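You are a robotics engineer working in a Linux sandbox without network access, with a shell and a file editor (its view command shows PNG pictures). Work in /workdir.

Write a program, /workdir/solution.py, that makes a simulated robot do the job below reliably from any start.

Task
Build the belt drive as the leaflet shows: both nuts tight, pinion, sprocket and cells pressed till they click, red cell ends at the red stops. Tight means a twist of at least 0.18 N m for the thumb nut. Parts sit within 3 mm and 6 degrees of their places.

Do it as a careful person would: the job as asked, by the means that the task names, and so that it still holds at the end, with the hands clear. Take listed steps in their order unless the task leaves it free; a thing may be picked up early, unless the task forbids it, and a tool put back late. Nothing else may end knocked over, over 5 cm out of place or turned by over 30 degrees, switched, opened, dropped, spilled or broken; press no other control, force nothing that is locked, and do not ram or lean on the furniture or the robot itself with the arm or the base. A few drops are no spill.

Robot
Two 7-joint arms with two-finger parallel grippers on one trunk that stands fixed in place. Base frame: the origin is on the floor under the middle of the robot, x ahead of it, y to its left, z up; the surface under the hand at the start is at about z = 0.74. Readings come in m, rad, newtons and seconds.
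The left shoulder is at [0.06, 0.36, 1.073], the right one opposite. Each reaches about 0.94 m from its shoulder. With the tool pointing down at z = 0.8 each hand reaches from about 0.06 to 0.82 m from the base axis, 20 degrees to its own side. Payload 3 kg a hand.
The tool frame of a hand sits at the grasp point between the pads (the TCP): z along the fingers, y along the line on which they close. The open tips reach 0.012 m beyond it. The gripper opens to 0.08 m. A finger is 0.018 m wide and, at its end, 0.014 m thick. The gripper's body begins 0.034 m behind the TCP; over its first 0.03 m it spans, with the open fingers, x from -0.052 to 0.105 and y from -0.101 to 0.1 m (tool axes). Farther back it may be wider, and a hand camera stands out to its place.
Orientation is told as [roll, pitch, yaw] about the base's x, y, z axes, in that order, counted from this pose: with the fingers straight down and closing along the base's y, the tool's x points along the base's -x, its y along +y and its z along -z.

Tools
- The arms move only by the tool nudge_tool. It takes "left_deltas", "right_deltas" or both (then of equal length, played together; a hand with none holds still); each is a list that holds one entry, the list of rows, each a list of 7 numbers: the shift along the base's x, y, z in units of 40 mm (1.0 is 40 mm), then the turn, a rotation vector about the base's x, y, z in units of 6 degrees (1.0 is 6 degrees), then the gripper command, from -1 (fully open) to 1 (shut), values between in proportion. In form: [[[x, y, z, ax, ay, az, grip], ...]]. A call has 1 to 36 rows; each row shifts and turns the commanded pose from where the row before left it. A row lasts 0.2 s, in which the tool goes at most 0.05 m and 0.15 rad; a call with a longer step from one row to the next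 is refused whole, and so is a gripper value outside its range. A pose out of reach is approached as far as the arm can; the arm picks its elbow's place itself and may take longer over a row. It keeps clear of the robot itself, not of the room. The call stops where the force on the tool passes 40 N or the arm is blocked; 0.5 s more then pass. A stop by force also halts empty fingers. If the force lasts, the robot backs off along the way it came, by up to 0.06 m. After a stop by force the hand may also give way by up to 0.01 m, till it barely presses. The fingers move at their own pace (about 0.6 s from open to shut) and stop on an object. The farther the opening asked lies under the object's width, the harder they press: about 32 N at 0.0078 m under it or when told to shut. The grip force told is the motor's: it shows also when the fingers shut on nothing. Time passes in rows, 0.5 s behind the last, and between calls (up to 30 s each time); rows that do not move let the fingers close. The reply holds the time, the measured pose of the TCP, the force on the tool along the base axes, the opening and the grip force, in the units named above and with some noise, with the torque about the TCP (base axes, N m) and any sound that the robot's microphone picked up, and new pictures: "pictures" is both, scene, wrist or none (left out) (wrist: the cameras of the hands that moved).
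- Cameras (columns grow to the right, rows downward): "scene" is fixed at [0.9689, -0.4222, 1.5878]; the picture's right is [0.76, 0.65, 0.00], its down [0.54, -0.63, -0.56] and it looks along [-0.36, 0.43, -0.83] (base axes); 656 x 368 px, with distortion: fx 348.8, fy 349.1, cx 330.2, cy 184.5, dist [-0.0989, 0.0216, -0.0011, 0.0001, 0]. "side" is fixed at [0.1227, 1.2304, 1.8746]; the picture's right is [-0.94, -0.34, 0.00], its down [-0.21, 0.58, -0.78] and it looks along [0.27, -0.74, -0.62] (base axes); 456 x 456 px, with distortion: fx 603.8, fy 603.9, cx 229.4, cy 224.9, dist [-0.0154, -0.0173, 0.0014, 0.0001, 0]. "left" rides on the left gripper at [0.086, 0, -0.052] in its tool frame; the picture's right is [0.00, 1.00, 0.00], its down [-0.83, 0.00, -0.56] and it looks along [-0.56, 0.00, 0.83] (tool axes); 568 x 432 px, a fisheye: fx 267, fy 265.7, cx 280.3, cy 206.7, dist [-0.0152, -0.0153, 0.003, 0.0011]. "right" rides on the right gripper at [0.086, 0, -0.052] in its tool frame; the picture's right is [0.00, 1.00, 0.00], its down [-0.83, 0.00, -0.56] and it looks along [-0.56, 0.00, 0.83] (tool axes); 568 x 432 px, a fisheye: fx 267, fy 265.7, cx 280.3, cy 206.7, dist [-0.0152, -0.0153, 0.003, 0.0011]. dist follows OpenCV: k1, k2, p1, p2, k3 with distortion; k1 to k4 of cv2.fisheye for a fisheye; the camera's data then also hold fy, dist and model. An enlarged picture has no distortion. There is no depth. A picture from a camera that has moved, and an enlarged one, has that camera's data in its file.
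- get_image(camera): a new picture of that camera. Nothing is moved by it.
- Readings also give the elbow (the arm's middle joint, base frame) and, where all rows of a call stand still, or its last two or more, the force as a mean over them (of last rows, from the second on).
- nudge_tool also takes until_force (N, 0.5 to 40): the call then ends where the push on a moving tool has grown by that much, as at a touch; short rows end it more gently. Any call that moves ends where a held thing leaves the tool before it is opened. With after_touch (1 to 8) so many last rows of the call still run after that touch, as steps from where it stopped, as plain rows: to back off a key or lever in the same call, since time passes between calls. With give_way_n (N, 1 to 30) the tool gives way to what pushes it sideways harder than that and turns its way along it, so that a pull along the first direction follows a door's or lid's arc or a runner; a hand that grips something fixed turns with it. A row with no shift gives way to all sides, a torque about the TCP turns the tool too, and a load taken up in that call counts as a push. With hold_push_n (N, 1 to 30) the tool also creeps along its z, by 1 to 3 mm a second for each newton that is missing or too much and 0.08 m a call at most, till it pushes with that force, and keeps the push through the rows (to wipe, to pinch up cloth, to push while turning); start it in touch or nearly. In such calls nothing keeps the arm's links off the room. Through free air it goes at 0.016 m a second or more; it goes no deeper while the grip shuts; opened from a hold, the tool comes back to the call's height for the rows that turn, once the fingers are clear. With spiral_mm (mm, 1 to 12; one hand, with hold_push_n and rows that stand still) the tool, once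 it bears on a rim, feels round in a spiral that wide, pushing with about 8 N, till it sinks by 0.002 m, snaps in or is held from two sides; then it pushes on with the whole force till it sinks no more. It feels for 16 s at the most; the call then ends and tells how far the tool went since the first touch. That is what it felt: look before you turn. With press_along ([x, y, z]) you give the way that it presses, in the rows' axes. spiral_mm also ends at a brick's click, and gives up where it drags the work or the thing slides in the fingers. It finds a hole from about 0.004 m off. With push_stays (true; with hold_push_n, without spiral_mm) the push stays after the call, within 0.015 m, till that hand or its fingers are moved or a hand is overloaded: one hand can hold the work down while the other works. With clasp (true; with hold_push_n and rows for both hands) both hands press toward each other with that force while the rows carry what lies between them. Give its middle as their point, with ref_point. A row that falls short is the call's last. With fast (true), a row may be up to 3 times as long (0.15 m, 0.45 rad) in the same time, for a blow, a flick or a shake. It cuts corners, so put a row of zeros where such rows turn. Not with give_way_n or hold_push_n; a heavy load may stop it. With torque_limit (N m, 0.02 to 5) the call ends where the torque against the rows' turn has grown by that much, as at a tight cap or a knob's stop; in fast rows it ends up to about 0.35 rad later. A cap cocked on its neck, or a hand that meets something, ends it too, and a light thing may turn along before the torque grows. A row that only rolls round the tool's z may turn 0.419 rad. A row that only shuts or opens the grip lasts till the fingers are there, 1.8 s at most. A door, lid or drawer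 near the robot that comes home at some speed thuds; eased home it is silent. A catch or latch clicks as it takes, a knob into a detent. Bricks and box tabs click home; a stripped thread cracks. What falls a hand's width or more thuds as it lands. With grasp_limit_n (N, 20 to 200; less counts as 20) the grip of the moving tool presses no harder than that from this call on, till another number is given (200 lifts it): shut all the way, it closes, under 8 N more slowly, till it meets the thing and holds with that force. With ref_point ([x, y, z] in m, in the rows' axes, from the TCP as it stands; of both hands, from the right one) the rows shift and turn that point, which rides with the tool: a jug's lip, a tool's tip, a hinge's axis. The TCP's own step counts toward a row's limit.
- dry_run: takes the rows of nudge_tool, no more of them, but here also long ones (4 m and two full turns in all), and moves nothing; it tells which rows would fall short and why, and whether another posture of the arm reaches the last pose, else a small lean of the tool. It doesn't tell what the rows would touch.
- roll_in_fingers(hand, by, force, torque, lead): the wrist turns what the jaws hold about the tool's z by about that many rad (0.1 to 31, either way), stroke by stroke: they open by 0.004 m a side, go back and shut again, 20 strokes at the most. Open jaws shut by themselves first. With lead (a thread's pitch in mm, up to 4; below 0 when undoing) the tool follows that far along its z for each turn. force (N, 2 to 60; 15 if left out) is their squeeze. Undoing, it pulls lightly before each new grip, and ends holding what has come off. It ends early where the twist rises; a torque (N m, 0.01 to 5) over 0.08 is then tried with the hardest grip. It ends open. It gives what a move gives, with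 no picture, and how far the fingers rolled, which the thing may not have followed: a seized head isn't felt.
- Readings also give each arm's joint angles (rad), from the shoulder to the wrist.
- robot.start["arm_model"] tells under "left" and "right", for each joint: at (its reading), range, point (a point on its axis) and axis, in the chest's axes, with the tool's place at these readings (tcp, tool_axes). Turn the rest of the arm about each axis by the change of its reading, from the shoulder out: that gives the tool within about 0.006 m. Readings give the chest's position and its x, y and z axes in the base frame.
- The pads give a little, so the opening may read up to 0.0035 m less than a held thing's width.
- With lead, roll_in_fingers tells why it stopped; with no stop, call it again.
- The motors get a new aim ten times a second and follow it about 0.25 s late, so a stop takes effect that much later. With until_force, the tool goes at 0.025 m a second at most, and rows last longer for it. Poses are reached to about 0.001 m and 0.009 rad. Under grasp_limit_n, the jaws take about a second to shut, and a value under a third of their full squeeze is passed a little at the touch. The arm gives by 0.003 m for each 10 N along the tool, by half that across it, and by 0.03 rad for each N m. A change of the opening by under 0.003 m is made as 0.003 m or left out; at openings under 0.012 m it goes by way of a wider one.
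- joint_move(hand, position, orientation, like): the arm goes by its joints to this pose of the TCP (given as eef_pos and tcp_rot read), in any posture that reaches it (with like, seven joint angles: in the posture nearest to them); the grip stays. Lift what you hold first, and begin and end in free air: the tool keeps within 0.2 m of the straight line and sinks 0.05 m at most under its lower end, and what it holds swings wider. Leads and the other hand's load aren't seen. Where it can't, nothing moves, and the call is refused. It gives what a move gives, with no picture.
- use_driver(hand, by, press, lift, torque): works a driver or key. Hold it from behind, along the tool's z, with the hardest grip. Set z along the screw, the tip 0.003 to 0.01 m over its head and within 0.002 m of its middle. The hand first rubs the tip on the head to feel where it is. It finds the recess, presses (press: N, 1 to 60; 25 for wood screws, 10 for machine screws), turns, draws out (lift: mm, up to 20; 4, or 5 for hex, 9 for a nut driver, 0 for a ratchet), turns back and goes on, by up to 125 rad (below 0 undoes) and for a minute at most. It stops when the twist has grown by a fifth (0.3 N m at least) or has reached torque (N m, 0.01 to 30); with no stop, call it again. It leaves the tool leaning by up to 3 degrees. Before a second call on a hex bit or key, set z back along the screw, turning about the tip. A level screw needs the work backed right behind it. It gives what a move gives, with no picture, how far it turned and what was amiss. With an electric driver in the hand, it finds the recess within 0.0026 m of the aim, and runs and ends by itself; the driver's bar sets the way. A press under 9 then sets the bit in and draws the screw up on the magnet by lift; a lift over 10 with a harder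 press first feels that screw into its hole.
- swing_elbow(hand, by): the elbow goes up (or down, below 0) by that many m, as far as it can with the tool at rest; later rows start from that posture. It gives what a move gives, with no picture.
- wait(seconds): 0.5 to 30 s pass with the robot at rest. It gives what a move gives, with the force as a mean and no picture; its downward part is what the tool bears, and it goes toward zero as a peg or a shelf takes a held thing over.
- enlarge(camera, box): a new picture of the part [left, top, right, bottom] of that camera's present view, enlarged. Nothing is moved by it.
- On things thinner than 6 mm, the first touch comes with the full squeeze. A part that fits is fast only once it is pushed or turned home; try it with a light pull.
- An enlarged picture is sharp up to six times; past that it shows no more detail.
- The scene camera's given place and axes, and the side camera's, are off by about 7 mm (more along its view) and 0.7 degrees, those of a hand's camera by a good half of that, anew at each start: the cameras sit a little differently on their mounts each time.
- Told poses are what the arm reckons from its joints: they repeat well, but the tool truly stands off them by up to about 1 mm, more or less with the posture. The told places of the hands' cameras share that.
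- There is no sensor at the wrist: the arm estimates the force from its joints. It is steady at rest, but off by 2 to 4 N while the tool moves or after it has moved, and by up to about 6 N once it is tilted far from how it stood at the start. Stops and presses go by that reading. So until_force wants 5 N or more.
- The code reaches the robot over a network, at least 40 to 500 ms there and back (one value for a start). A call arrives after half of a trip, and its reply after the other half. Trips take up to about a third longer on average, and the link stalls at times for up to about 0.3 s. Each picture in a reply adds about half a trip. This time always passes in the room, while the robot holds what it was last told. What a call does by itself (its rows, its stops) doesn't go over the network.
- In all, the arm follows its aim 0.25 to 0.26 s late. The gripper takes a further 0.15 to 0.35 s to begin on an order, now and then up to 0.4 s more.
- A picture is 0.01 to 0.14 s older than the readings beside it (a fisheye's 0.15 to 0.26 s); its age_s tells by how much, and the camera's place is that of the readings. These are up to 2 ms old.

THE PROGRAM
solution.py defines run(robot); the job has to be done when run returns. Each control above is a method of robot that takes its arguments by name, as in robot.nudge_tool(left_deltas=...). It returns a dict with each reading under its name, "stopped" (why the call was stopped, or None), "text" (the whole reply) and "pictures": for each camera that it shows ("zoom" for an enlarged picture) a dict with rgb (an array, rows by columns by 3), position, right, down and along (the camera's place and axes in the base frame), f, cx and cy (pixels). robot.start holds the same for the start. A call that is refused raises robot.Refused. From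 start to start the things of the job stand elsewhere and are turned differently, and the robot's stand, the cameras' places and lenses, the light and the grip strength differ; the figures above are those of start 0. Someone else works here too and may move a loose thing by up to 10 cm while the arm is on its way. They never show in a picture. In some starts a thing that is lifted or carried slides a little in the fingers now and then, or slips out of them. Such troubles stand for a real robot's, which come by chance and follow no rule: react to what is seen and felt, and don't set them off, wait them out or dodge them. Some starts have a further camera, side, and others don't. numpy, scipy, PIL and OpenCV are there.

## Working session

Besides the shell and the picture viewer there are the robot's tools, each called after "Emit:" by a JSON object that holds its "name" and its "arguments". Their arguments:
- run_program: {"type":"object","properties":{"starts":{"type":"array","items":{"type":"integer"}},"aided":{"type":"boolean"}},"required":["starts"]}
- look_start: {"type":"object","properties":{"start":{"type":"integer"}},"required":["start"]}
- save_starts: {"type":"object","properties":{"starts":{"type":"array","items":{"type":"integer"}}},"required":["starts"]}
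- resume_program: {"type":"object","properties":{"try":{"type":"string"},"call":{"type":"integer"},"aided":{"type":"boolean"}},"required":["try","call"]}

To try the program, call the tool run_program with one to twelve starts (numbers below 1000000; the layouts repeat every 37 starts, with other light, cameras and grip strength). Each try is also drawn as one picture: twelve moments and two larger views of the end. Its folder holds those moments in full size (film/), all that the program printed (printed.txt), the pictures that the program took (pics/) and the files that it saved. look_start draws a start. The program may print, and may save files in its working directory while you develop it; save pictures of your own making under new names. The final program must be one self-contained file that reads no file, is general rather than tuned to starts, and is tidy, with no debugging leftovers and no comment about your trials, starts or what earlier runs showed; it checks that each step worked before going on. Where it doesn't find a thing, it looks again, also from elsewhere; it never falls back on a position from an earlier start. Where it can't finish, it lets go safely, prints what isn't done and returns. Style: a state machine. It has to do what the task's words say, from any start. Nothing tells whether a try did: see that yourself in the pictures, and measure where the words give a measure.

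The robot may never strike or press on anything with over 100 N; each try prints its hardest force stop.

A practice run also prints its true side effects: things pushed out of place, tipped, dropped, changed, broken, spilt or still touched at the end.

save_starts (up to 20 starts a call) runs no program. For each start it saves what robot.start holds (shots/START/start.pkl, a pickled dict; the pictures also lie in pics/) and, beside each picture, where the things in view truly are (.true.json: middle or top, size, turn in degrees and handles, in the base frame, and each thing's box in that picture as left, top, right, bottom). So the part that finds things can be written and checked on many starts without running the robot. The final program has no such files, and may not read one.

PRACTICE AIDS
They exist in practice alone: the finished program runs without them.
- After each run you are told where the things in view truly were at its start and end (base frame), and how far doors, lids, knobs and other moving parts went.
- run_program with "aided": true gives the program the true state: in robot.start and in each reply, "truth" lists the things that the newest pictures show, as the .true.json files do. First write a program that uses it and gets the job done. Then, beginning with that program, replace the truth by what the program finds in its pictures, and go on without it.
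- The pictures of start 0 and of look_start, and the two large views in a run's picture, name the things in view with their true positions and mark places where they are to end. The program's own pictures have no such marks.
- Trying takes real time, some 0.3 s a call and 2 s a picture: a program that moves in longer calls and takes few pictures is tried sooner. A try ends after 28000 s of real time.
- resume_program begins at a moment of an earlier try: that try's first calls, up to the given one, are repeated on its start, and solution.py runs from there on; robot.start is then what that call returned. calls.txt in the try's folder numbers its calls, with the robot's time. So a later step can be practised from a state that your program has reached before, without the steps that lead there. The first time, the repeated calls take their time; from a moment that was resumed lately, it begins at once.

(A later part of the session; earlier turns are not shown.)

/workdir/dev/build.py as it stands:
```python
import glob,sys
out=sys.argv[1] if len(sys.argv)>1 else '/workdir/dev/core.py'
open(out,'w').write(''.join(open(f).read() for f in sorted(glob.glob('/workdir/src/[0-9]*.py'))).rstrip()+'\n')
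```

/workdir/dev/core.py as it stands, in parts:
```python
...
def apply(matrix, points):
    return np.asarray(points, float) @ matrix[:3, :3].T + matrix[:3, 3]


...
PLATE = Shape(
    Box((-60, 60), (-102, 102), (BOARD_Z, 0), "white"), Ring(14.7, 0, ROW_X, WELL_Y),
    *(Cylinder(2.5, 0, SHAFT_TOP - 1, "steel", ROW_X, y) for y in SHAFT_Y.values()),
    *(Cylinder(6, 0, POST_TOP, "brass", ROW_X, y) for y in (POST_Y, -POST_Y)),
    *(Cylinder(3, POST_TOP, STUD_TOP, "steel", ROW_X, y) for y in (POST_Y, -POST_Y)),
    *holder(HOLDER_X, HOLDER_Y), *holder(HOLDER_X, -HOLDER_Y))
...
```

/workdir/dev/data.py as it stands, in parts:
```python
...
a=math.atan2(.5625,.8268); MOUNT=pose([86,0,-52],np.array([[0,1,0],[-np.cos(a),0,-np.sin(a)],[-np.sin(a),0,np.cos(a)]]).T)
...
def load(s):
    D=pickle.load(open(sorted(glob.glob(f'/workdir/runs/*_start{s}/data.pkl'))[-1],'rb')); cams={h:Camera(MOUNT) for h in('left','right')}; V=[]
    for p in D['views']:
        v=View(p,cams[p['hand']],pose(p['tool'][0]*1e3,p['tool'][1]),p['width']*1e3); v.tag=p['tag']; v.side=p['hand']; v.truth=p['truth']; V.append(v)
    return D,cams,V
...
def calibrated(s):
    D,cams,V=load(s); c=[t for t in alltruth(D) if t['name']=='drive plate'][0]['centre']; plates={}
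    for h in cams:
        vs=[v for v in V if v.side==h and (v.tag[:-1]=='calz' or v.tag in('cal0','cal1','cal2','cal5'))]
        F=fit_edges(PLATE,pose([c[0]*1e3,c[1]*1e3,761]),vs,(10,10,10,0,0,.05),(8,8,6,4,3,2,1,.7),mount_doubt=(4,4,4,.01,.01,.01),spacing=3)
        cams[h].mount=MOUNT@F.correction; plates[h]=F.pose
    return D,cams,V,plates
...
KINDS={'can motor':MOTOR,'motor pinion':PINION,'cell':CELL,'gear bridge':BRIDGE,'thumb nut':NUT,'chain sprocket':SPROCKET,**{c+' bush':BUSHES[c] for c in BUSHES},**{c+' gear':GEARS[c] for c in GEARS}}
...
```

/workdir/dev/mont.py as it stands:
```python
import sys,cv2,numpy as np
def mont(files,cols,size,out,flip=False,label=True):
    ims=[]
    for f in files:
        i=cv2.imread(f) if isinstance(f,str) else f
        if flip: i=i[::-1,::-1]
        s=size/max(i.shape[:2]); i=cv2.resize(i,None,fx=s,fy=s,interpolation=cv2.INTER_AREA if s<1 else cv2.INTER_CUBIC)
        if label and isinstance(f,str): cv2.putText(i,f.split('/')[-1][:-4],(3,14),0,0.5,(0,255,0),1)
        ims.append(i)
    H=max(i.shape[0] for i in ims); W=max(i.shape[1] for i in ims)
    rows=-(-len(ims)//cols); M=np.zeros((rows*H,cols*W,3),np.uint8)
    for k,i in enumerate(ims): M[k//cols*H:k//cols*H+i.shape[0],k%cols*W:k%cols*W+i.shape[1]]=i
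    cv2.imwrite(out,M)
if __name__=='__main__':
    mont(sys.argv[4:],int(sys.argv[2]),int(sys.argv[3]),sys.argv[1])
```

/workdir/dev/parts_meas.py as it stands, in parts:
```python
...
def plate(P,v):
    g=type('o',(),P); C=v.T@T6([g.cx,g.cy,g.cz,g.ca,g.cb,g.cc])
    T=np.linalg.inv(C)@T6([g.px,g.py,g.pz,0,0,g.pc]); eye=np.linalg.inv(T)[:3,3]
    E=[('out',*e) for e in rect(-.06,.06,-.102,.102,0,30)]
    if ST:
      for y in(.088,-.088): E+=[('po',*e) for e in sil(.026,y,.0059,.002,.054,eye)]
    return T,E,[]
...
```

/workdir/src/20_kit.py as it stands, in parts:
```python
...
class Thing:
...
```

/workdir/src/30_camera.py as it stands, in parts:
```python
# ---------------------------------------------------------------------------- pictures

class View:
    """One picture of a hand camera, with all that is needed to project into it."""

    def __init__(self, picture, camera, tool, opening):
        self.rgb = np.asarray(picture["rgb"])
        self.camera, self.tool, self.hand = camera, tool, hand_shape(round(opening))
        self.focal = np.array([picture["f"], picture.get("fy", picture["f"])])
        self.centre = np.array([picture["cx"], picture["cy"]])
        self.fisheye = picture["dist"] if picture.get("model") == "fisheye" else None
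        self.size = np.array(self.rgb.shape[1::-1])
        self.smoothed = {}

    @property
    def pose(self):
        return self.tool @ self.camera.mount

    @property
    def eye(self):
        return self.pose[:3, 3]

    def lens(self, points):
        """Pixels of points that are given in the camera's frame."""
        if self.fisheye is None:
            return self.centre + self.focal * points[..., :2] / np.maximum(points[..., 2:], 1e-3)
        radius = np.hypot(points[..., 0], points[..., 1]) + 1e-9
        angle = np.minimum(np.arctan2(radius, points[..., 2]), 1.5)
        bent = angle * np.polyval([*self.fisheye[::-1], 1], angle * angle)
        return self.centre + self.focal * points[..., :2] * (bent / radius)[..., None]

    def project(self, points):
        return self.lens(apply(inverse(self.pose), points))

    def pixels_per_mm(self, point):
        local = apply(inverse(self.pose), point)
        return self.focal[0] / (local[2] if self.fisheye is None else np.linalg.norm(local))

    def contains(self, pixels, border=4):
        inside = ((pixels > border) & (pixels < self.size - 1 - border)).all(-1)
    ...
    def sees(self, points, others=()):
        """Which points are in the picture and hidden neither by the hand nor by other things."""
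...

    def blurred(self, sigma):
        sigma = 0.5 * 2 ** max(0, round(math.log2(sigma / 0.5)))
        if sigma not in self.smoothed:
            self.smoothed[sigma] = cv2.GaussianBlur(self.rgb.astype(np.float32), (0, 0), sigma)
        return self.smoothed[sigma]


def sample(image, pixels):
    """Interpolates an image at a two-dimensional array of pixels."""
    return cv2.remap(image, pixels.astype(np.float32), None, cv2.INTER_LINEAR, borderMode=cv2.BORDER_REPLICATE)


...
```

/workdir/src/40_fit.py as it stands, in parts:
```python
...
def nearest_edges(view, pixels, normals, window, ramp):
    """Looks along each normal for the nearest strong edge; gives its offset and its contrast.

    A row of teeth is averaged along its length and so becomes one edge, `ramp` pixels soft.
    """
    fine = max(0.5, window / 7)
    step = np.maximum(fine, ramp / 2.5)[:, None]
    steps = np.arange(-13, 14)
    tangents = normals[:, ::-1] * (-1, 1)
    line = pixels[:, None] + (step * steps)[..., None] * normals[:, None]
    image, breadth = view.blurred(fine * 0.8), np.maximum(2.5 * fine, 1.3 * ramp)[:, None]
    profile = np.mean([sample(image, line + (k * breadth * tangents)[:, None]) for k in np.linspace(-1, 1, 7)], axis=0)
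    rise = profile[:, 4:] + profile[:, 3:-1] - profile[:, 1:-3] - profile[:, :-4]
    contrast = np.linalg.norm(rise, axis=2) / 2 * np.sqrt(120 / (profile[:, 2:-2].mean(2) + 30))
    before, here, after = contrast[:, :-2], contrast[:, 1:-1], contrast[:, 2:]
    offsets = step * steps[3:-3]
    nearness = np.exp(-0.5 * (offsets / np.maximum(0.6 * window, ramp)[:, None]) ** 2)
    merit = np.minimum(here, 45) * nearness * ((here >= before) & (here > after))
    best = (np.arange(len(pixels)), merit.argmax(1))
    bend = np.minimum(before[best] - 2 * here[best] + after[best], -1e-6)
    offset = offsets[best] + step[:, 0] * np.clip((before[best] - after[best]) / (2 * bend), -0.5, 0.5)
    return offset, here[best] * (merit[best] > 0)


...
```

```bash
cd /workdir/dev; python3 build.py; cat > t_look.py <<'E'
from data import *
import sys
D,cams,V=load(int(sys.argv[1]))
print([v.tag for v in V])
mont([v.rgb[:,:,::-1].copy() for v in V if v.tag in('cal0','cal1','cal2')],3,568,'/tmp/a.png')
mont([v.rgb[:,:,::-1].copy() for v in V if v.tag in KINDS],7,240,'/tmp/b.png')
E
python3 t_look.py 49
```

```text
['cal0', 'cal1', 'cal2', 'calz2', 'cal3', 'calz3', 'cal4', 'calz4', 'cal5', 'calz5', 'blue gear', 'blue gear', 'yellow gear', 'yellow gear', 'cell', 'cell', 'chain sprocket', 'chain sprocket', 'cell', 'cell', 'white gear', 'white gear', 'cal0', 'cal1', 'cal2', 'calz2', 'cal3', 'calz3', 'cal4', 'calz4', 'cal5', 'calz5', 'gear bridge', 'gear bridge', 'thumb nut', 'thumb nut', 'yellow bush', 'yellow bush', 'can motor', 'can motor', 'blue bush', 'blue bush', 'thumb nut', 'thumb nut', 'motor pinion', 'motor pinion', 'white bush', 'white bush']
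```

View /tmp/a.png

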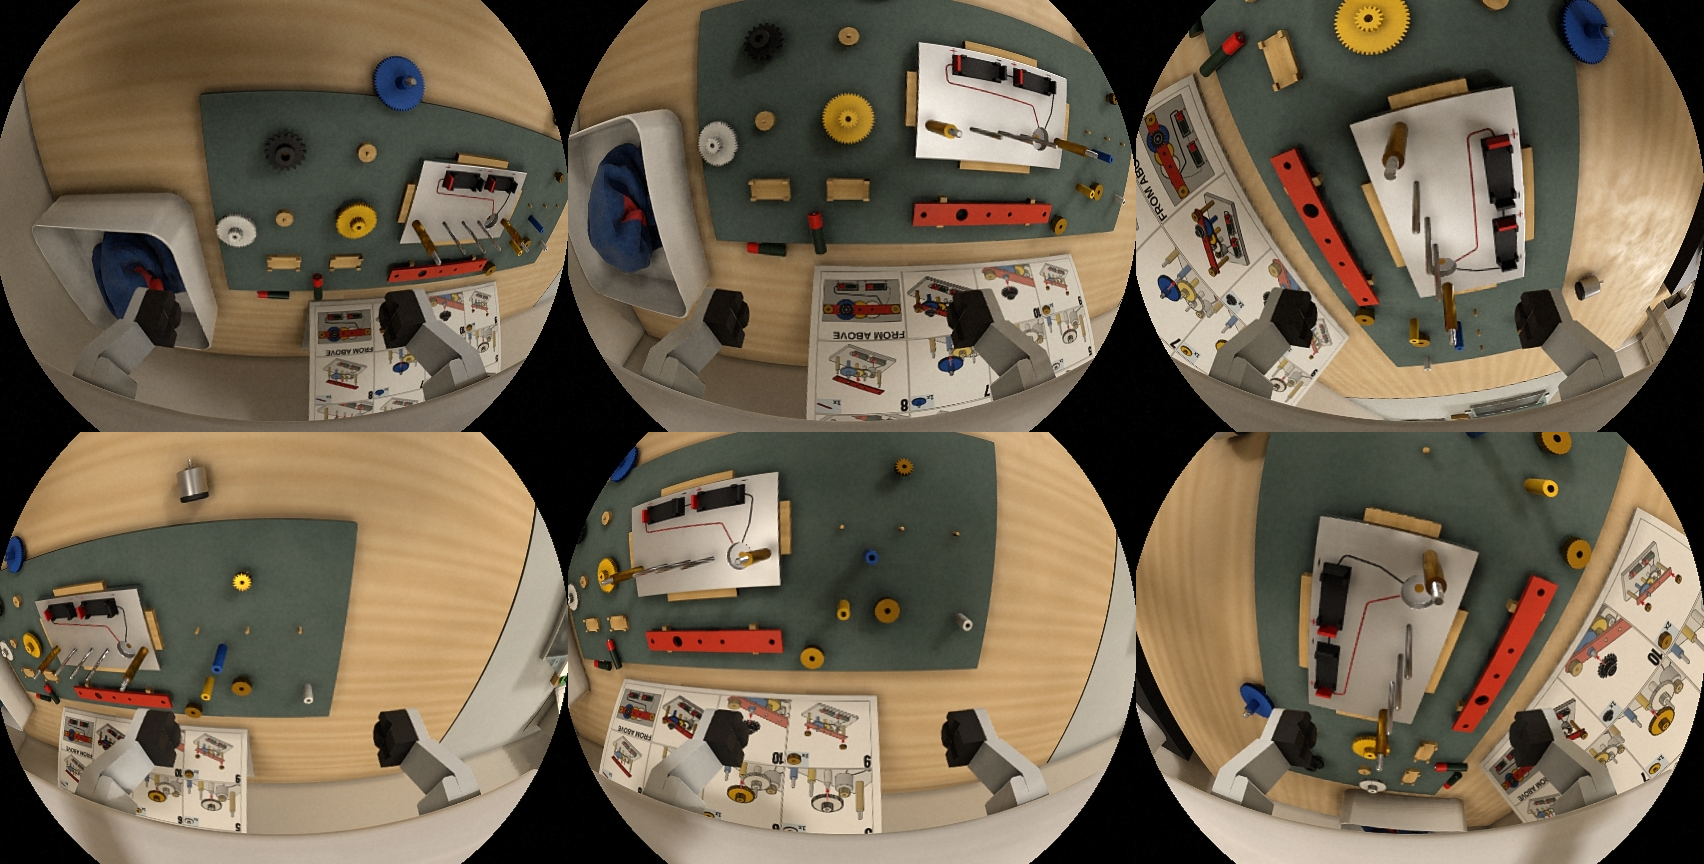

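View /tmp/b.png

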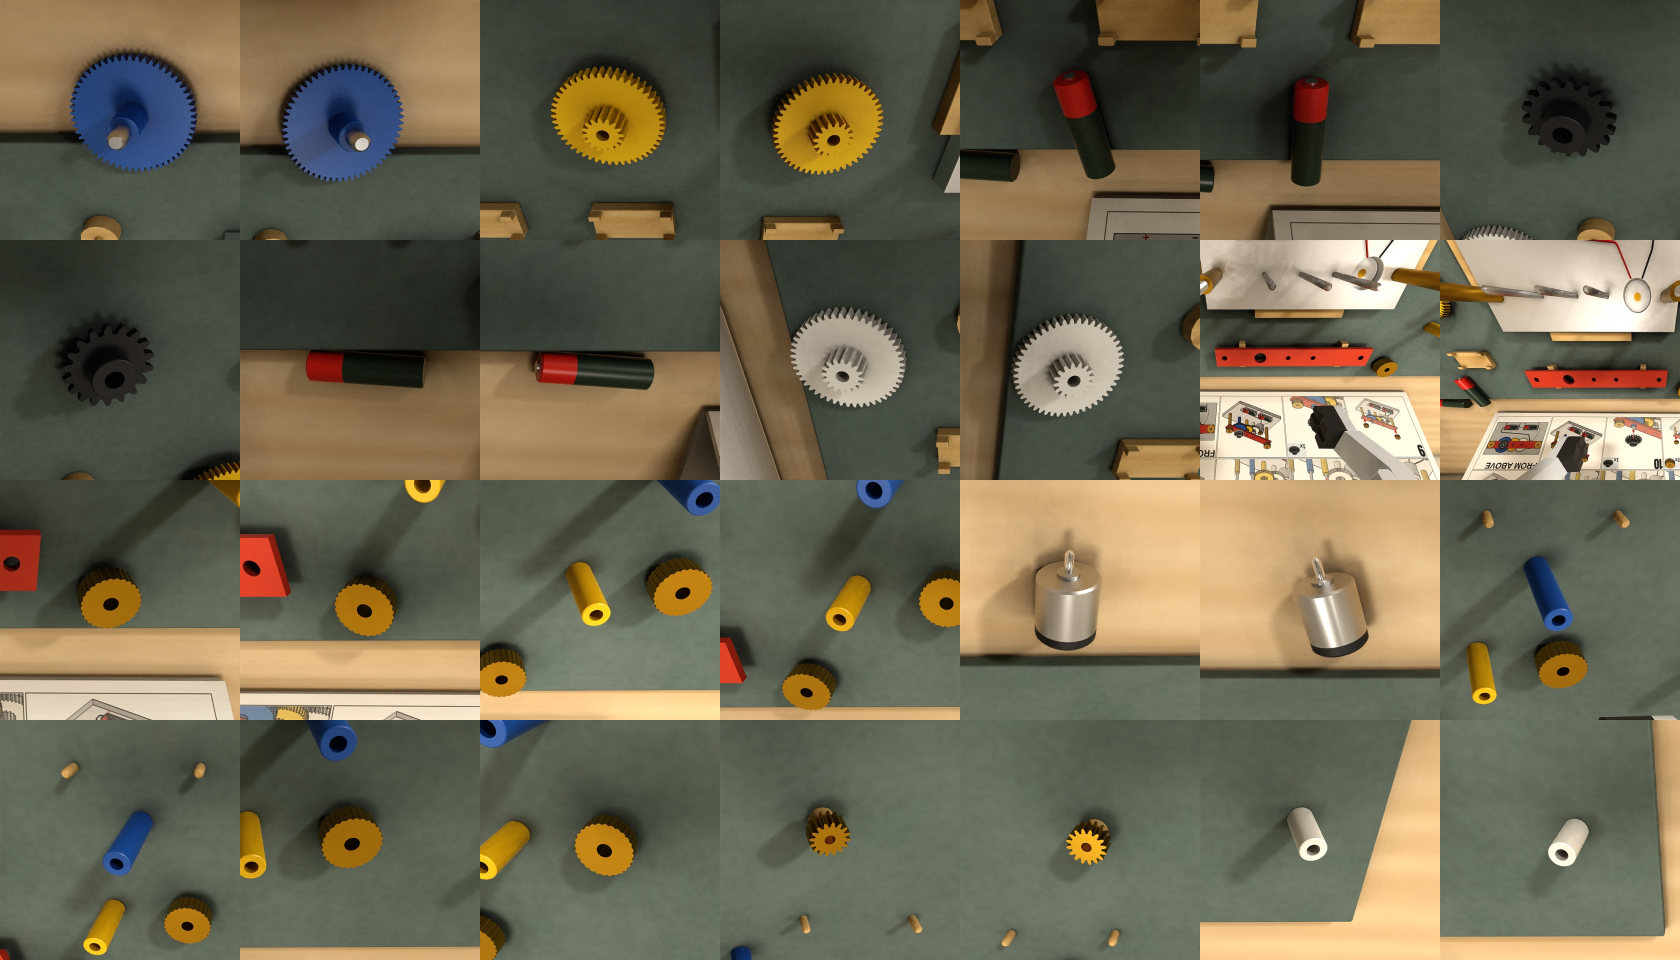

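```bash
cd /workdir/dev; cat > truth.py <<'E'
import json,glob,numpy as np
def truth(s):
    out=[]
    for f in sorted(glob.glob(f'/workdir/shots/{s%37}/pics/*.true.json')):
        d=json.load(open(f))
        for t in d['things']:
            if not any(u['name']==t['name'] and np.linalg.norm(np.subtract(u['centre'],t['centre']))<.01 for u in out): out.append(t)
    return out
if __name__=='__main__':
    from collections import defaultdict
    A=defaultdict(list)
    for s in range(37):
        T=truth(s); c=[t for t in T if t['name']=='drive plate'][0]['centre']
        for t in T: A[t['name']].append([s,(t['centre'][0]-c[0])*1e3,(t['centre'][1]-c[1])*1e3,t['centre'][2]*1e3,t.get('tilt',0),t['centre'][0]*1e3,t['centre'][1]*1e3])
    for n,a in A.items():
        a=np.array(a); print(f'{n:22s}',len(a),'X',a[:,1].min().round(),a[:,1].max().round(),'Y',a[:,2].min().round(),a[:,2].max().round(),'z',a[:,3].min().round(),a[:,3].max().round(),'x',a[:,5].min(),a[:,5].max(),'y',a[:,6].min(),a[:,6].max(),'tilts',[(int(s),int(t)) for s,t in a[:,[0,4]] if t>2])
E
python3 truth.py
```

```text
Traceback (most recent call last):
  File "/workdir/dev/truth.py", line 13, in <module>
    T=truth(s); c=[t for t in T if t['name']=='drive plate'][0]['centre']
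                  ~~~~~~~~~~~~~~~~~~~~~~~~~~~~~~~~~~~~~~~~~~^^^
IndexError: list index out of range
```

```bash
cd /workdir/dev; python3 - <<'E'
import re
s=open('truth.py').read()
s=s.replace("T=truth(s); c=[t for t in T if t['name']=='drive plate'][0]['centre']","T=truth(s); c=plate(T)")
s=s.replace("if __name__","""def plate(T):
    for t in T:
        if t['name']=='drive plate': return t['centre']
    for t in T:
        if t['name']=='gear bridge': return [t['centre'][0]-.122,t['centre'][1],.792]
    for t in T:
        if 'work board' in t['name']: return [t['centre'][0]-.022,t['centre'][1],.792]
if __name__""")
open('truth.py','w').write(s)
E
python3 truth.py
```

```text
can motor              37 X -222.0 0.0 Y -101.0 213.0 z 754.0 771.0 x 436.0 658.0 y -135.0 277.0 tilts [(9, 90), (12, 90), (15, 90), (29, 90), (36, 90)]
white bush             37 X -142.0 135.0 Y 243.0 359.0 z 746.0 762.0 x 516.0 793.0 y 213.0 452.0 tilts [(17, 90)]
white gear             37 X -144.0 187.0 Y -320.0 -150.0 z 753.0 765.0 x 514.0 845.0 y -377.0 -107.0 tilts [(2, 12), (3, 21), (4, 20), (11, 11), (14, 11), (17, 12), (19, 11), (21, 8), (23, 12), (24, 13), (28, 14), (31, 16), (32, 11), (33, 12)]
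yellow bush            37 X 7.0 195.0 Y -92.0 226.0 z 746.0 766.0 x 665.0 853.0 y -85.0 284.0 tilts [(16, 90)]
yellow gear            37 X -26.0 174.0 Y -225.0 -117.0 z 755.0 765.0 x 632.0 832.0 y -276.0 -45.0 tilts [(5, 11), (7, 19), (13, 12), (16, 11), (17, 10), (25, 11), (29, 12), (34, 12), (35, 12)]
blue bush              37 X 2.0 191.0 Y -31.0 228.0 z 746.0 770.0 x 660.0 849.0 y -88.0 307.0 tilts [(23, 78), (28, 90), (30, 90)]
blue gear              37 X -146.0 145.0 Y -325.0 -141.0 z 762.0 774.0 x 512.0 803.0 y -282.0 -48.0 tilts [(0, 13), (1, 9), (2, 9), (5, 11), (7, 9), (9, 15), (11, 16), (12, 12), (13, 10), (14, 10), (20, 10), (23, 14), (25, 11), (26, 19), (27, 17), (29, 12), (30, 11), (32, 9)]
gear bridge            37 X 122.0 122.0 Y 0.0 0.0 z 761.0 761.0 x 780.0 830.0 y -57.0 93.0 tilts []
motor pinion           37 X -63.0 -63.0 Y 225.0 225.0 z 762.0 762.0 x 595.0 645.0 y 168.0 318.0 tilts []
thumb nut              74 X 11.0 187.0 Y 100.0 229.0 z 747.0 756.0 x 669.0 848.0 y 43.0 318.0 tilts [(5, 54), (5, 55)]
chain sprocket         37 X -151.0 -59.0 Y -351.0 -255.0 z 747.0 764.0 x 507.0 599.0 y -374.0 -162.0 tilts [(6, 22), (15, 28), (23, 22), (29, 23), (32, 25), (33, 20), (34, 19), (35, 23)]
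cell                   74 X 6.0 229.0 Y -338.0 -141.0 z 747.0 762.0 x 664.0 887.0 y -393.0 -57.0 tilts [(0, 45), (1, 136), (3, 19), (5, 23), (8, 157), (11, 158), (15, 152), (16, 22), (21, 179), (24, 69), (25, 8), (28, 112), (36, 22)]
drive plate            35 X 0.0 0.0 Y 0.0 0.0 z 792.0 792.0 x 658.0 708.0 y -57.0 93.0 tilts []
belt drive work board  30 X 22.0 22.0 Y 0.0 0.0 z 751.0 751.0 x 680.0 730.0 y -57.0 93.0 tilts []
blue t-shirt           7 X 124.0 125.0 Y -480.0 -480.0 z 775.0 775.0 x 782.0 783.0 y -537.0 -437.0 tilts []
laundry basket         2 X 122.0 122.0 Y -493.0 -493.0 z 780.0 780.0 x 780.0 780.0 y -450.0 -450.0 tilts []
```

```bash
cd /workdir/dev; cat t_col.py | head -60; ls -la /tmp/S.pkl; python3 - <<'E'
import pickle,numpy as np
d=pickle.load(open('/workdir/shots/3/start.pkl','rb'))
print(d.keys()); print({k:(v if k!='rgb' else v.shape) for k,v in d['pictures']['left'].items()})
for s in range(0,37,4):
    d=pickle.load(open(f'/workdir/shots/{s}/start.pkl','rb')); print(s,d['left_eef_pos'],d['left_tcp_rot'],d['right_eef_pos'],d['right_tcp_rot'],d['chest position'],list(d['pictures']))
print(d['arm_model'])
E
```

```text
from data import *
rng=np.random.default_rng(0); S={}; fits=[]
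def feat(rgb,b):
    l=np.log(rgb+6.); lb=np.log(b+6.); d=l-lb
    return np.stack([d[...,0]-d[...,1],d[...,2]-d[...,1],d[...,1]],-1)
for s in(49,52,53,65,67,73):
    D,cams,V,P=calibrated(s)
    for h in cams:
        c=[]
        for v in V:
            if v.side==h and v.fisheye is not None:
                G=apply(P[h],np.c_[rng.uniform(-120,160,600),rng.uniform(-330,330,600),np.full(600,-12)]); G=G[v.sees(G,[Thing(PLATE,P[h])])]; c.append(sample(v.rgb,v.project(G)[None])[0])
        cams[h].board_colour=np.median(np.vstack(c),0); print(s,h,cams[h].board_colour,[np.median(a[:,1]) for a in c])
    def add(name,v,G,oth=()):
        G=G[v.sees(G,oth)]
        if len(G): S.setdefault(name,[]).append(feat(sample(v.blurred(1),v.project(G)[None])[0],v.camera.board_colour))
    for v in V:
        T=P[v.side]; o=[Thing(PLATE,T)]; n=60
        add('board',v,apply(T,np.c_[rng.uniform(-120,160,n),rng.uniform(-330,330,n),np.full(n,-12)]),o)
        add('table',v,apply(T,np.c_[rng.choice([-1,1],n)*rng.uniform(150,185,n)+22,rng.uniform(-330,400,n),np.full(n,-21)]),o)
        add('plate',v,apply(T,np.c_[rng.uniform(40,57,n),rng.uniform(-98,98,n),np.full(n,0)]),o)
        add('wood',v,apply(T,np.vstack([np.c_[rng.uniform(-69,-63,9),rng.uniform(-45,45,9),np.full(9,-4)],np.c_[rng.uniform(92,102,9),rng.uniform(-182,-158,9),np.full(9,-6)]])),o)
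    for k,t,vs in closeups(D,V):
        c=np.array(t['centre'])*1e3
        if k is CELL: R=turn(Z*t['yaw']*DEG)@turn(Y*90*DEG)
        elif k is BRIDGE: R=np.eye(3)
        elif t['tilt']<3: R=np.eye(3)
        else: continue
        oth=fixtures(P[vs[0].side])
        F=fit_edges(k.shape,pose(c-R@k.shape.middle,R),vs,(3,3,3,.1,.1,.1 if k in(CELL,BRIDGE) else 0),(3,2,1.5,1,.6,.6),oth,spacing=1)
        fits.append((s,k.name,apply(F.pose,k.shape.middle)-c,angle_between(F.pose[:3,2],R[:,2])/DEG,F.support))
        for v in vs:
            G=apply(F.pose,k.shape.middle+rng.uniform(-1,1,(1500,3))*k.shape.reach); eye=apply(inverse(F.pose),v.eye); L=apply(inverse(F.pose),G)
            E=k.shape.entries(eye,L,1.0); ok=np.isfinite(E.min(0)); idx=E.argmin(0)
            for i,so in enumerate(k.shape.solids):
                m=ok&(idx==i); add(('motor ' if k is MOTOR else 'stub ' if so.colour=='steel' else '')+so.colour,v,apply(F.pose,eye+(L[m]-eye)*E[i,m,None]),oth)
for n in sorted(set(f[1] for f in fits)):
    f=[f for f in fits if f[1]==n]; print(n.ljust(12),len(f),np.mean([a[2] for a in f],0),np.std([a[2] for a in f],0),np.array([a[3] for a in f]).round(1),np.array([a[4] for a in f]))
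pickle.dump(S,open('/tmp/S.pkl','wb'))
im=np.full((700,1500,3),255,np.uint8); cols=dict(board=(90,110,70),table=(130,190,230),plate=(200,200,200),wood=(40,120,220),white=(255,0,255),yellow=(0,230,255),blue=(255,60,0),red=(0,0,255),green=(0,160,0),brass=(0,90,130),black=(0,0,0))
cols['motor steel']=(255,200,0)
for n,col in cols.items():
    A=np.vstack(S[n]); A=A[rng.choice(len(A),1200)]; print(n.ljust(12),np.percentile(A,[10,50,90],axis=0).T.ravel())
    for u,w,l in A:
        cv2.circle(im,(int(300+u*200),int(250-w*200)),1,col,-1); cv2.circle(im,(int(1000+(u-w)*130),int(350-l*200)),1,col,-1)
cv2.imwrite('/tmp/m1.png',im)
-rw-r--r-- 1 agent agent 2455544 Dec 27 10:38 /tmp/S.pkl
dict_keys(['stopped', 'text', 'time_s', 'left_eef_pos', 'left_tcp_rot', 'left_force', 'left_moment', 'left_width', 'left_grasp_force', 'left_joint angles', 'left_elbow', 'right_eef_pos', 'right_tcp_rot', 'right_force', 'right_moment', 'right_width', 'right_grasp_force', 'right_joint angles', 'right_elbow', 'chest position', 'chest axes', 'pictures', 'arm_model'])
{'position': array([0.5732, 0.2219, 1.1152]), 'right': array([-1.3e-03,  1.0e+00, -7.0e-04]), 'down': array([0.827 , 0.0015, 0.5621]), 'along': array([ 5.621e-01,  1.000e-04, -8.271e-01]), 'f': 267.0, 'cx': 280.3, 'cy': 206.7, 'fy': 265.7, 'dist': array([-0.0152, -0.0153,  0.003 ,  0.0011]), 'model': 'fisheye', 'age_s': 0.253, 'rgb': (432, 568, 3)}
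0 [0.5594, 0.2254, 1.0394] [0.0, 0.0, 0.0] [0.4666, -0.2296, 1.0887] [0.0, 0.0, 0.0] [-0.0001, -0.0, 1.0729] ['scene', 'right', 'left', 'side']
4 [0.5744, 0.2646, 1.063] [0.002, 0.002, 0.0] [0.509, -0.1331, 1.03] [0.0, 0.0, 0.0] [0.0, -0.0, 1.073] ['scene', 'right', 'left', 'side']
8 [0.5146, 0.1748, 1.0469] [0.0, -0.002, 0.0] [0.5177, -0.2639, 1.0223] [0.0, 0.0, 0.0] [0.0001, 0.0, 1.073] ['scene', 'right', 'left', 'side']
12 [0.4948, 0.3686, 1.0393] [0.0, -0.001, 0.0] [0.5101, -0.1378, 0.9906] [0.0, 0.0, 0.0] [-0.0001, -0.0001, 1.0729] ['scene', 'right', 'left', 'side']
16 [0.6096, 0.221, 1.0501] [0.0, -0.002, 0.0] [0.5682, -0.2205, 1.0118] [0.0, -0.002, 0.002] [0.0, 0.0, 1.073] ['scene', 'right', 'left', 'side']
20 [0.6059, 0.1695, 0.9955] [0.0, 0.001, 0.002] [0.4812, -0.2125, 1.0432] [0.0, 0.0, 0.0] [0.0001, 0.0001, 1.0731] ['scene', 'right', 'left', 'side']
24 [0.6001, 0.1175, 1.0206] [0.0, 0.0, 0.0] [0.4723, -0.326, 1.0845] [-0.002, 0.0, 0.002] [0.0001, -0.0, 1.073] ['scene', 'right', 'left', 'side']
28 [0.6244, 0.2449, 1.0274] [0.0, -0.002, -0.002] [0.5012, -0.1708, 1.0615] [0.002, 0.0, 0.0] [0.0001, 0.0001, 1.0729] ['scene', 'right', 'left', 'side']
32 [0.5012, 0.2465, 1.0944] [0.0, -0.002, 0.002] [0.6229, -0.2816, 1.0811] [0.0, -0.002, 0.002] [-0.0, 0.0001, 1.0729] ['scene', 'right', 'left', 'side']
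36 [0.4897, 0.3279, 1.0318] [0.0, 0.0, 0.0] [0.4997, -0.1868, 1.0522] [-0.002, 0.002, 0.0] [0.0, 0.0001, 1.0729] ['scene', 'right', 'left', 'side']
{'left': {'at': [-0.01152, -0.30351, 0.0843, 2.50507, 0.03089, 0.93969, 0.05027], 'range': [[-2.86234, 2.86234], [-1.72788, 1.72788], [-2.86234, 2.86234], [0.10472, 3.03687], [-2.86234, 2.86234], [-0.57596, 3.12414], [-3.64774, 2.07694]], 'point': [[0.06, 0.36, 0.0], [0.06, 0.36, 0.0], [-0.0344, 0.3589, 0.3016], [0.0441, 0.3529, 0.3261], [0.4021, 0.3322, 0.166], [0.4021, 0.3322, 0.166], [0.49, 0.3278, 0.0589]], 'axis': [[0.0, 0.0, -1.0], [-0.0116, 0.9999, 0.0], [0.2988, 0.0035, -0.9543], [0.0687, 0.9973, 0.0251], [-0.8061, 0.0407, 0.5904], [0.0505, 0.9987, 0.0002], [0.0005, -0.0002, 1.0]], 'slides': [False, False, False, False, False, False, False], 'tcp': [0.4899, 0.3278, -0.0411], 'tool_axes': [[-1.0, 0.0003, 0.0005], [0.0003, 1.0, 0.0002], [-0.0005, 0.0002, -1.0]]}, 'right': {'at': [0.25691, -0.20159, 0.11432, 2.34694, 0.02635, 0.99676, 0.3543], 'range': [[-2.86234, 2.86234], [-1.72788, 1.72788], [-2.86234, 2.86234], [0.10472, 3.03687], [-2.86234, 2.86234], [-0.57596, 3.12414], [-3.64774, 2.07694]], 'point': [[0.06, -0.36, 0.0], [0.06, -0.36, 0.0], [-0.0012, -0.3761, 0.3096], [0.0741, -0.3466, 0.326], [0.4175, -0.2172, 0.1861], [0.4175, -0.2172, 0.1861], [0.4999, -0.1867, 0.079]], 'axis': [[0.0, 0.0, 1.0], [-0.2542, 0.9672, 0.0], [-0.1936, -0.0509, 0.9798], [-0.3606, 0.9324, -0.0228], [0.7867, 0.2909, -0.5444], [-0.3473, 0.9378, -0.0007], [-0.0014, -0.0012, -1.0]], 'slides': [False, False, False, False, False, False, False], 'tcp': [0.4998, -0.1869, -0.021], 'tool_axes': [[-1.0, -0.0003, 0.0014], [-0.0003, 1.0, -0.0012], [-0.0014, -0.0012, -1.0]]}}
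```

```bash
cd /workdir; python3 - <<'E'
s=open('src/30_camera.py').read()
s=s.replace('''# ---------------------------------------------------------------------------- pictures
''','''# ---------------------------------------------------------------------------- pictures

# Colours, as the logarithms of red/green, blue/green and green less those of the work
# board: their mean, their spread, and how common they are.
PALETTE = {
    "board": ((-0.02, 0.01, -0.1), (0.045, 0.05, 0.6), 3.0),
    "table": ((0.25, -0.21, 0.3), (0.06, 0.10, 0.7), 3.0),
    "white": ((0.11, 0.05, 0.65), (0.035, 0.05, 0.4), 0.5),
    "black": ((0.10, 0.06, -1.2), (0.04, 0.05, 0.6), 0.5),
    "yellow": ((0.36, -1.45, 0.2), (0.10, 0.35, 0.7), 1.0),
    "blue": ((-0.5, 0.72, -0.3), (0.25, 0.15, 0.7), 1.0),
    "red": ((1.3, -0.22, -0.6), (0.35, 0.15, 0.7), 1.0),
    "green": ((-0.13, -0.17, -1.0), (0.08, 0.06, 0.45), 0.5),
}
CHANNELS = {name: index for index, name in enumerate([*PALETTE, "steel"])}
CHANNELS.update(brass=CHANNELS["yellow"], wood=CHANNELS["table"], paper=CHANNELS["white"])
FIRST_EDGE_CHANNEL, EDGE_DIRECTIONS = len(PALETTE) + 1, 8


def colour_odds(rgb, board_colour):
    """For each colour, and for steel, the chance that a pixel shows it."""
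    logs = np.log(rgb + 6) - np.log(board_colour + 6).astype(np.float32)
    tones = (logs[..., 0] - logs[..., 1], logs[..., 2] - logs[..., 1], logs[..., 1])
    odds = np.array([share / np.prod(spread) * (1 + sum(((t - m) / s) ** 2 for t, m, s in zip(tones, mean, spread)) / 6) ** -4.5
                     for mean, spread, share in PALETTE.values()], np.float32)
    odds /= odds.sum(0) + 0.03
    return [*odds, odds[CHANNELS["white"]] + odds[CHANNELS["black"]]]


def edge_strengths(rgb):
    """For each direction, how surely an edge runs across it near a pixel."""
    dx, dy = (cv2.Sobel(rgb, cv2.CV_32F, *order, scale=1 / 8) for order in ((1, 0), (0, 1)))
    xx, xy, yy = (dx * dx).sum(2), (dx * dy).sum(2), (dy * dy).sum(2)
    strength = np.clip(np.sqrt((xx + yy) * 120 / (rgb.mean(2) + 30)) / 8 - 0.3, 0, 1)
    direction = np.arctan2(2 * xy, xx - yy) / 2
    return [cv2.blur(cv2.dilate(strength * np.cos(direction - angle) ** 8, np.ones((3, 3))), (3, 3))
            for angle in np.linspace(0, math.pi, EDGE_DIRECTIONS, endpoint=False, dtype=np.float32)]

''')
s=s.replace('''        self.smoothed = {}
''','''        self.shrink = 3 if self.fisheye is None else 1
''')
s=s[:s.index('    def blurred')]+'''    @functools.cached_property
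    def features(self):
        """Colour odds and edge strengths, from 0 to 255, at a coarser scale if the picture is enlarged."""
        small = cv2.resize(self.rgb, None, fx=1 / self.shrink, fy=1 / self.shrink, interpolation=cv2.INTER_AREA)
        smooth = cv2.GaussianBlur(small.astype(np.float32), (0, 0), 0.7)
        return (255 * np.array(colour_odds(smooth, self.camera.board_colour) + edge_strengths(smooth))).astype(np.uint8)

    def feature_index(self, pixels):
        """Where pixels lie in one flattened channel of the features."""
        columns, rows = np.rint((pixels + 0.5) / self.shrink - 0.5).astype(np.int32).T
        return rows * self.features.shape[2] + columns


@functools.lru_cache(maxsize=8)
def blurred(view, sigma):
    return cv2.GaussianBlur(view.rgb.astype(np.float32), (0, 0), sigma)


'''+s[s.index('def sample'):]
open('src/30_camera.py','w').write(s)
s=open('src/40_fit.py').read()
s=s.replace('''    image, breadth = view.blurred(fine * 0.8), np.maximum(2.5 * fine, 1.3 * ramp)[:, None]
''','''    image = blurred(view, 2.0 ** round(math.log2(0.8 * fine)))
    breadth = np.maximum(2.5 * fine, 1.3 * ramp)[:, None]
''')
open('src/40_fit.py','w').write(s)
E
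cd dev; python3 build.py; cat > t_odds.py <<'E'
from data import *
import sys
def boardcol(cams,V,P):
    rng=np.random.default_rng(0)
    for h in cams:
        c=[]
        for v in V:
            if v.side==h and v.fisheye is not None:
                G=apply(P[h],np.c_[rng.uniform(-120,160,600),rng.uniform(-330,330,600),np.full(600,-12)]); G=G[v.sees(G,[Thing(PLATE,P[h])])]; c.append(sample(v.rgb,v.project(G)[None])[0])
        cams[h].board_colour=np.median(np.vstack(c),0)
COL=np.array([(90,110,70),(130,190,230),(255,255,255),(255,0,255),(0,230,255),(255,60,0),(0,0,255),(0,200,0)],float)
def paint(v): return np.einsum('chw,ck->hwk',v.features[:8]/255,COL).astype(np.uint8)
if __name__=='__main__':
    A=[];B=[]
    for s in(49,53,67):
        D,cams,V,P=calibrated(s); boardcol(cams,V,P); print(s,[c.board_colour for c in cams.values()])
        A+=[paint(v) for v in V if v.tag in('cal0',)]
        B+=[paint(v) for v in V if v.tag in KINDS][::2]
    mont(A,3,568,'/tmp/a.png'); mont(B,14,120,'/tmp/b.png')
E
python3 t_odds.py
```

```text
49 [array([72., 74., 60.]), array([72., 76., 64.])]
53 [array([62., 72., 63.]), array([ 94., 102.,  89.])]
67 [array([78., 84., 70.]), array([ 90., 101.,  87.])]
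```

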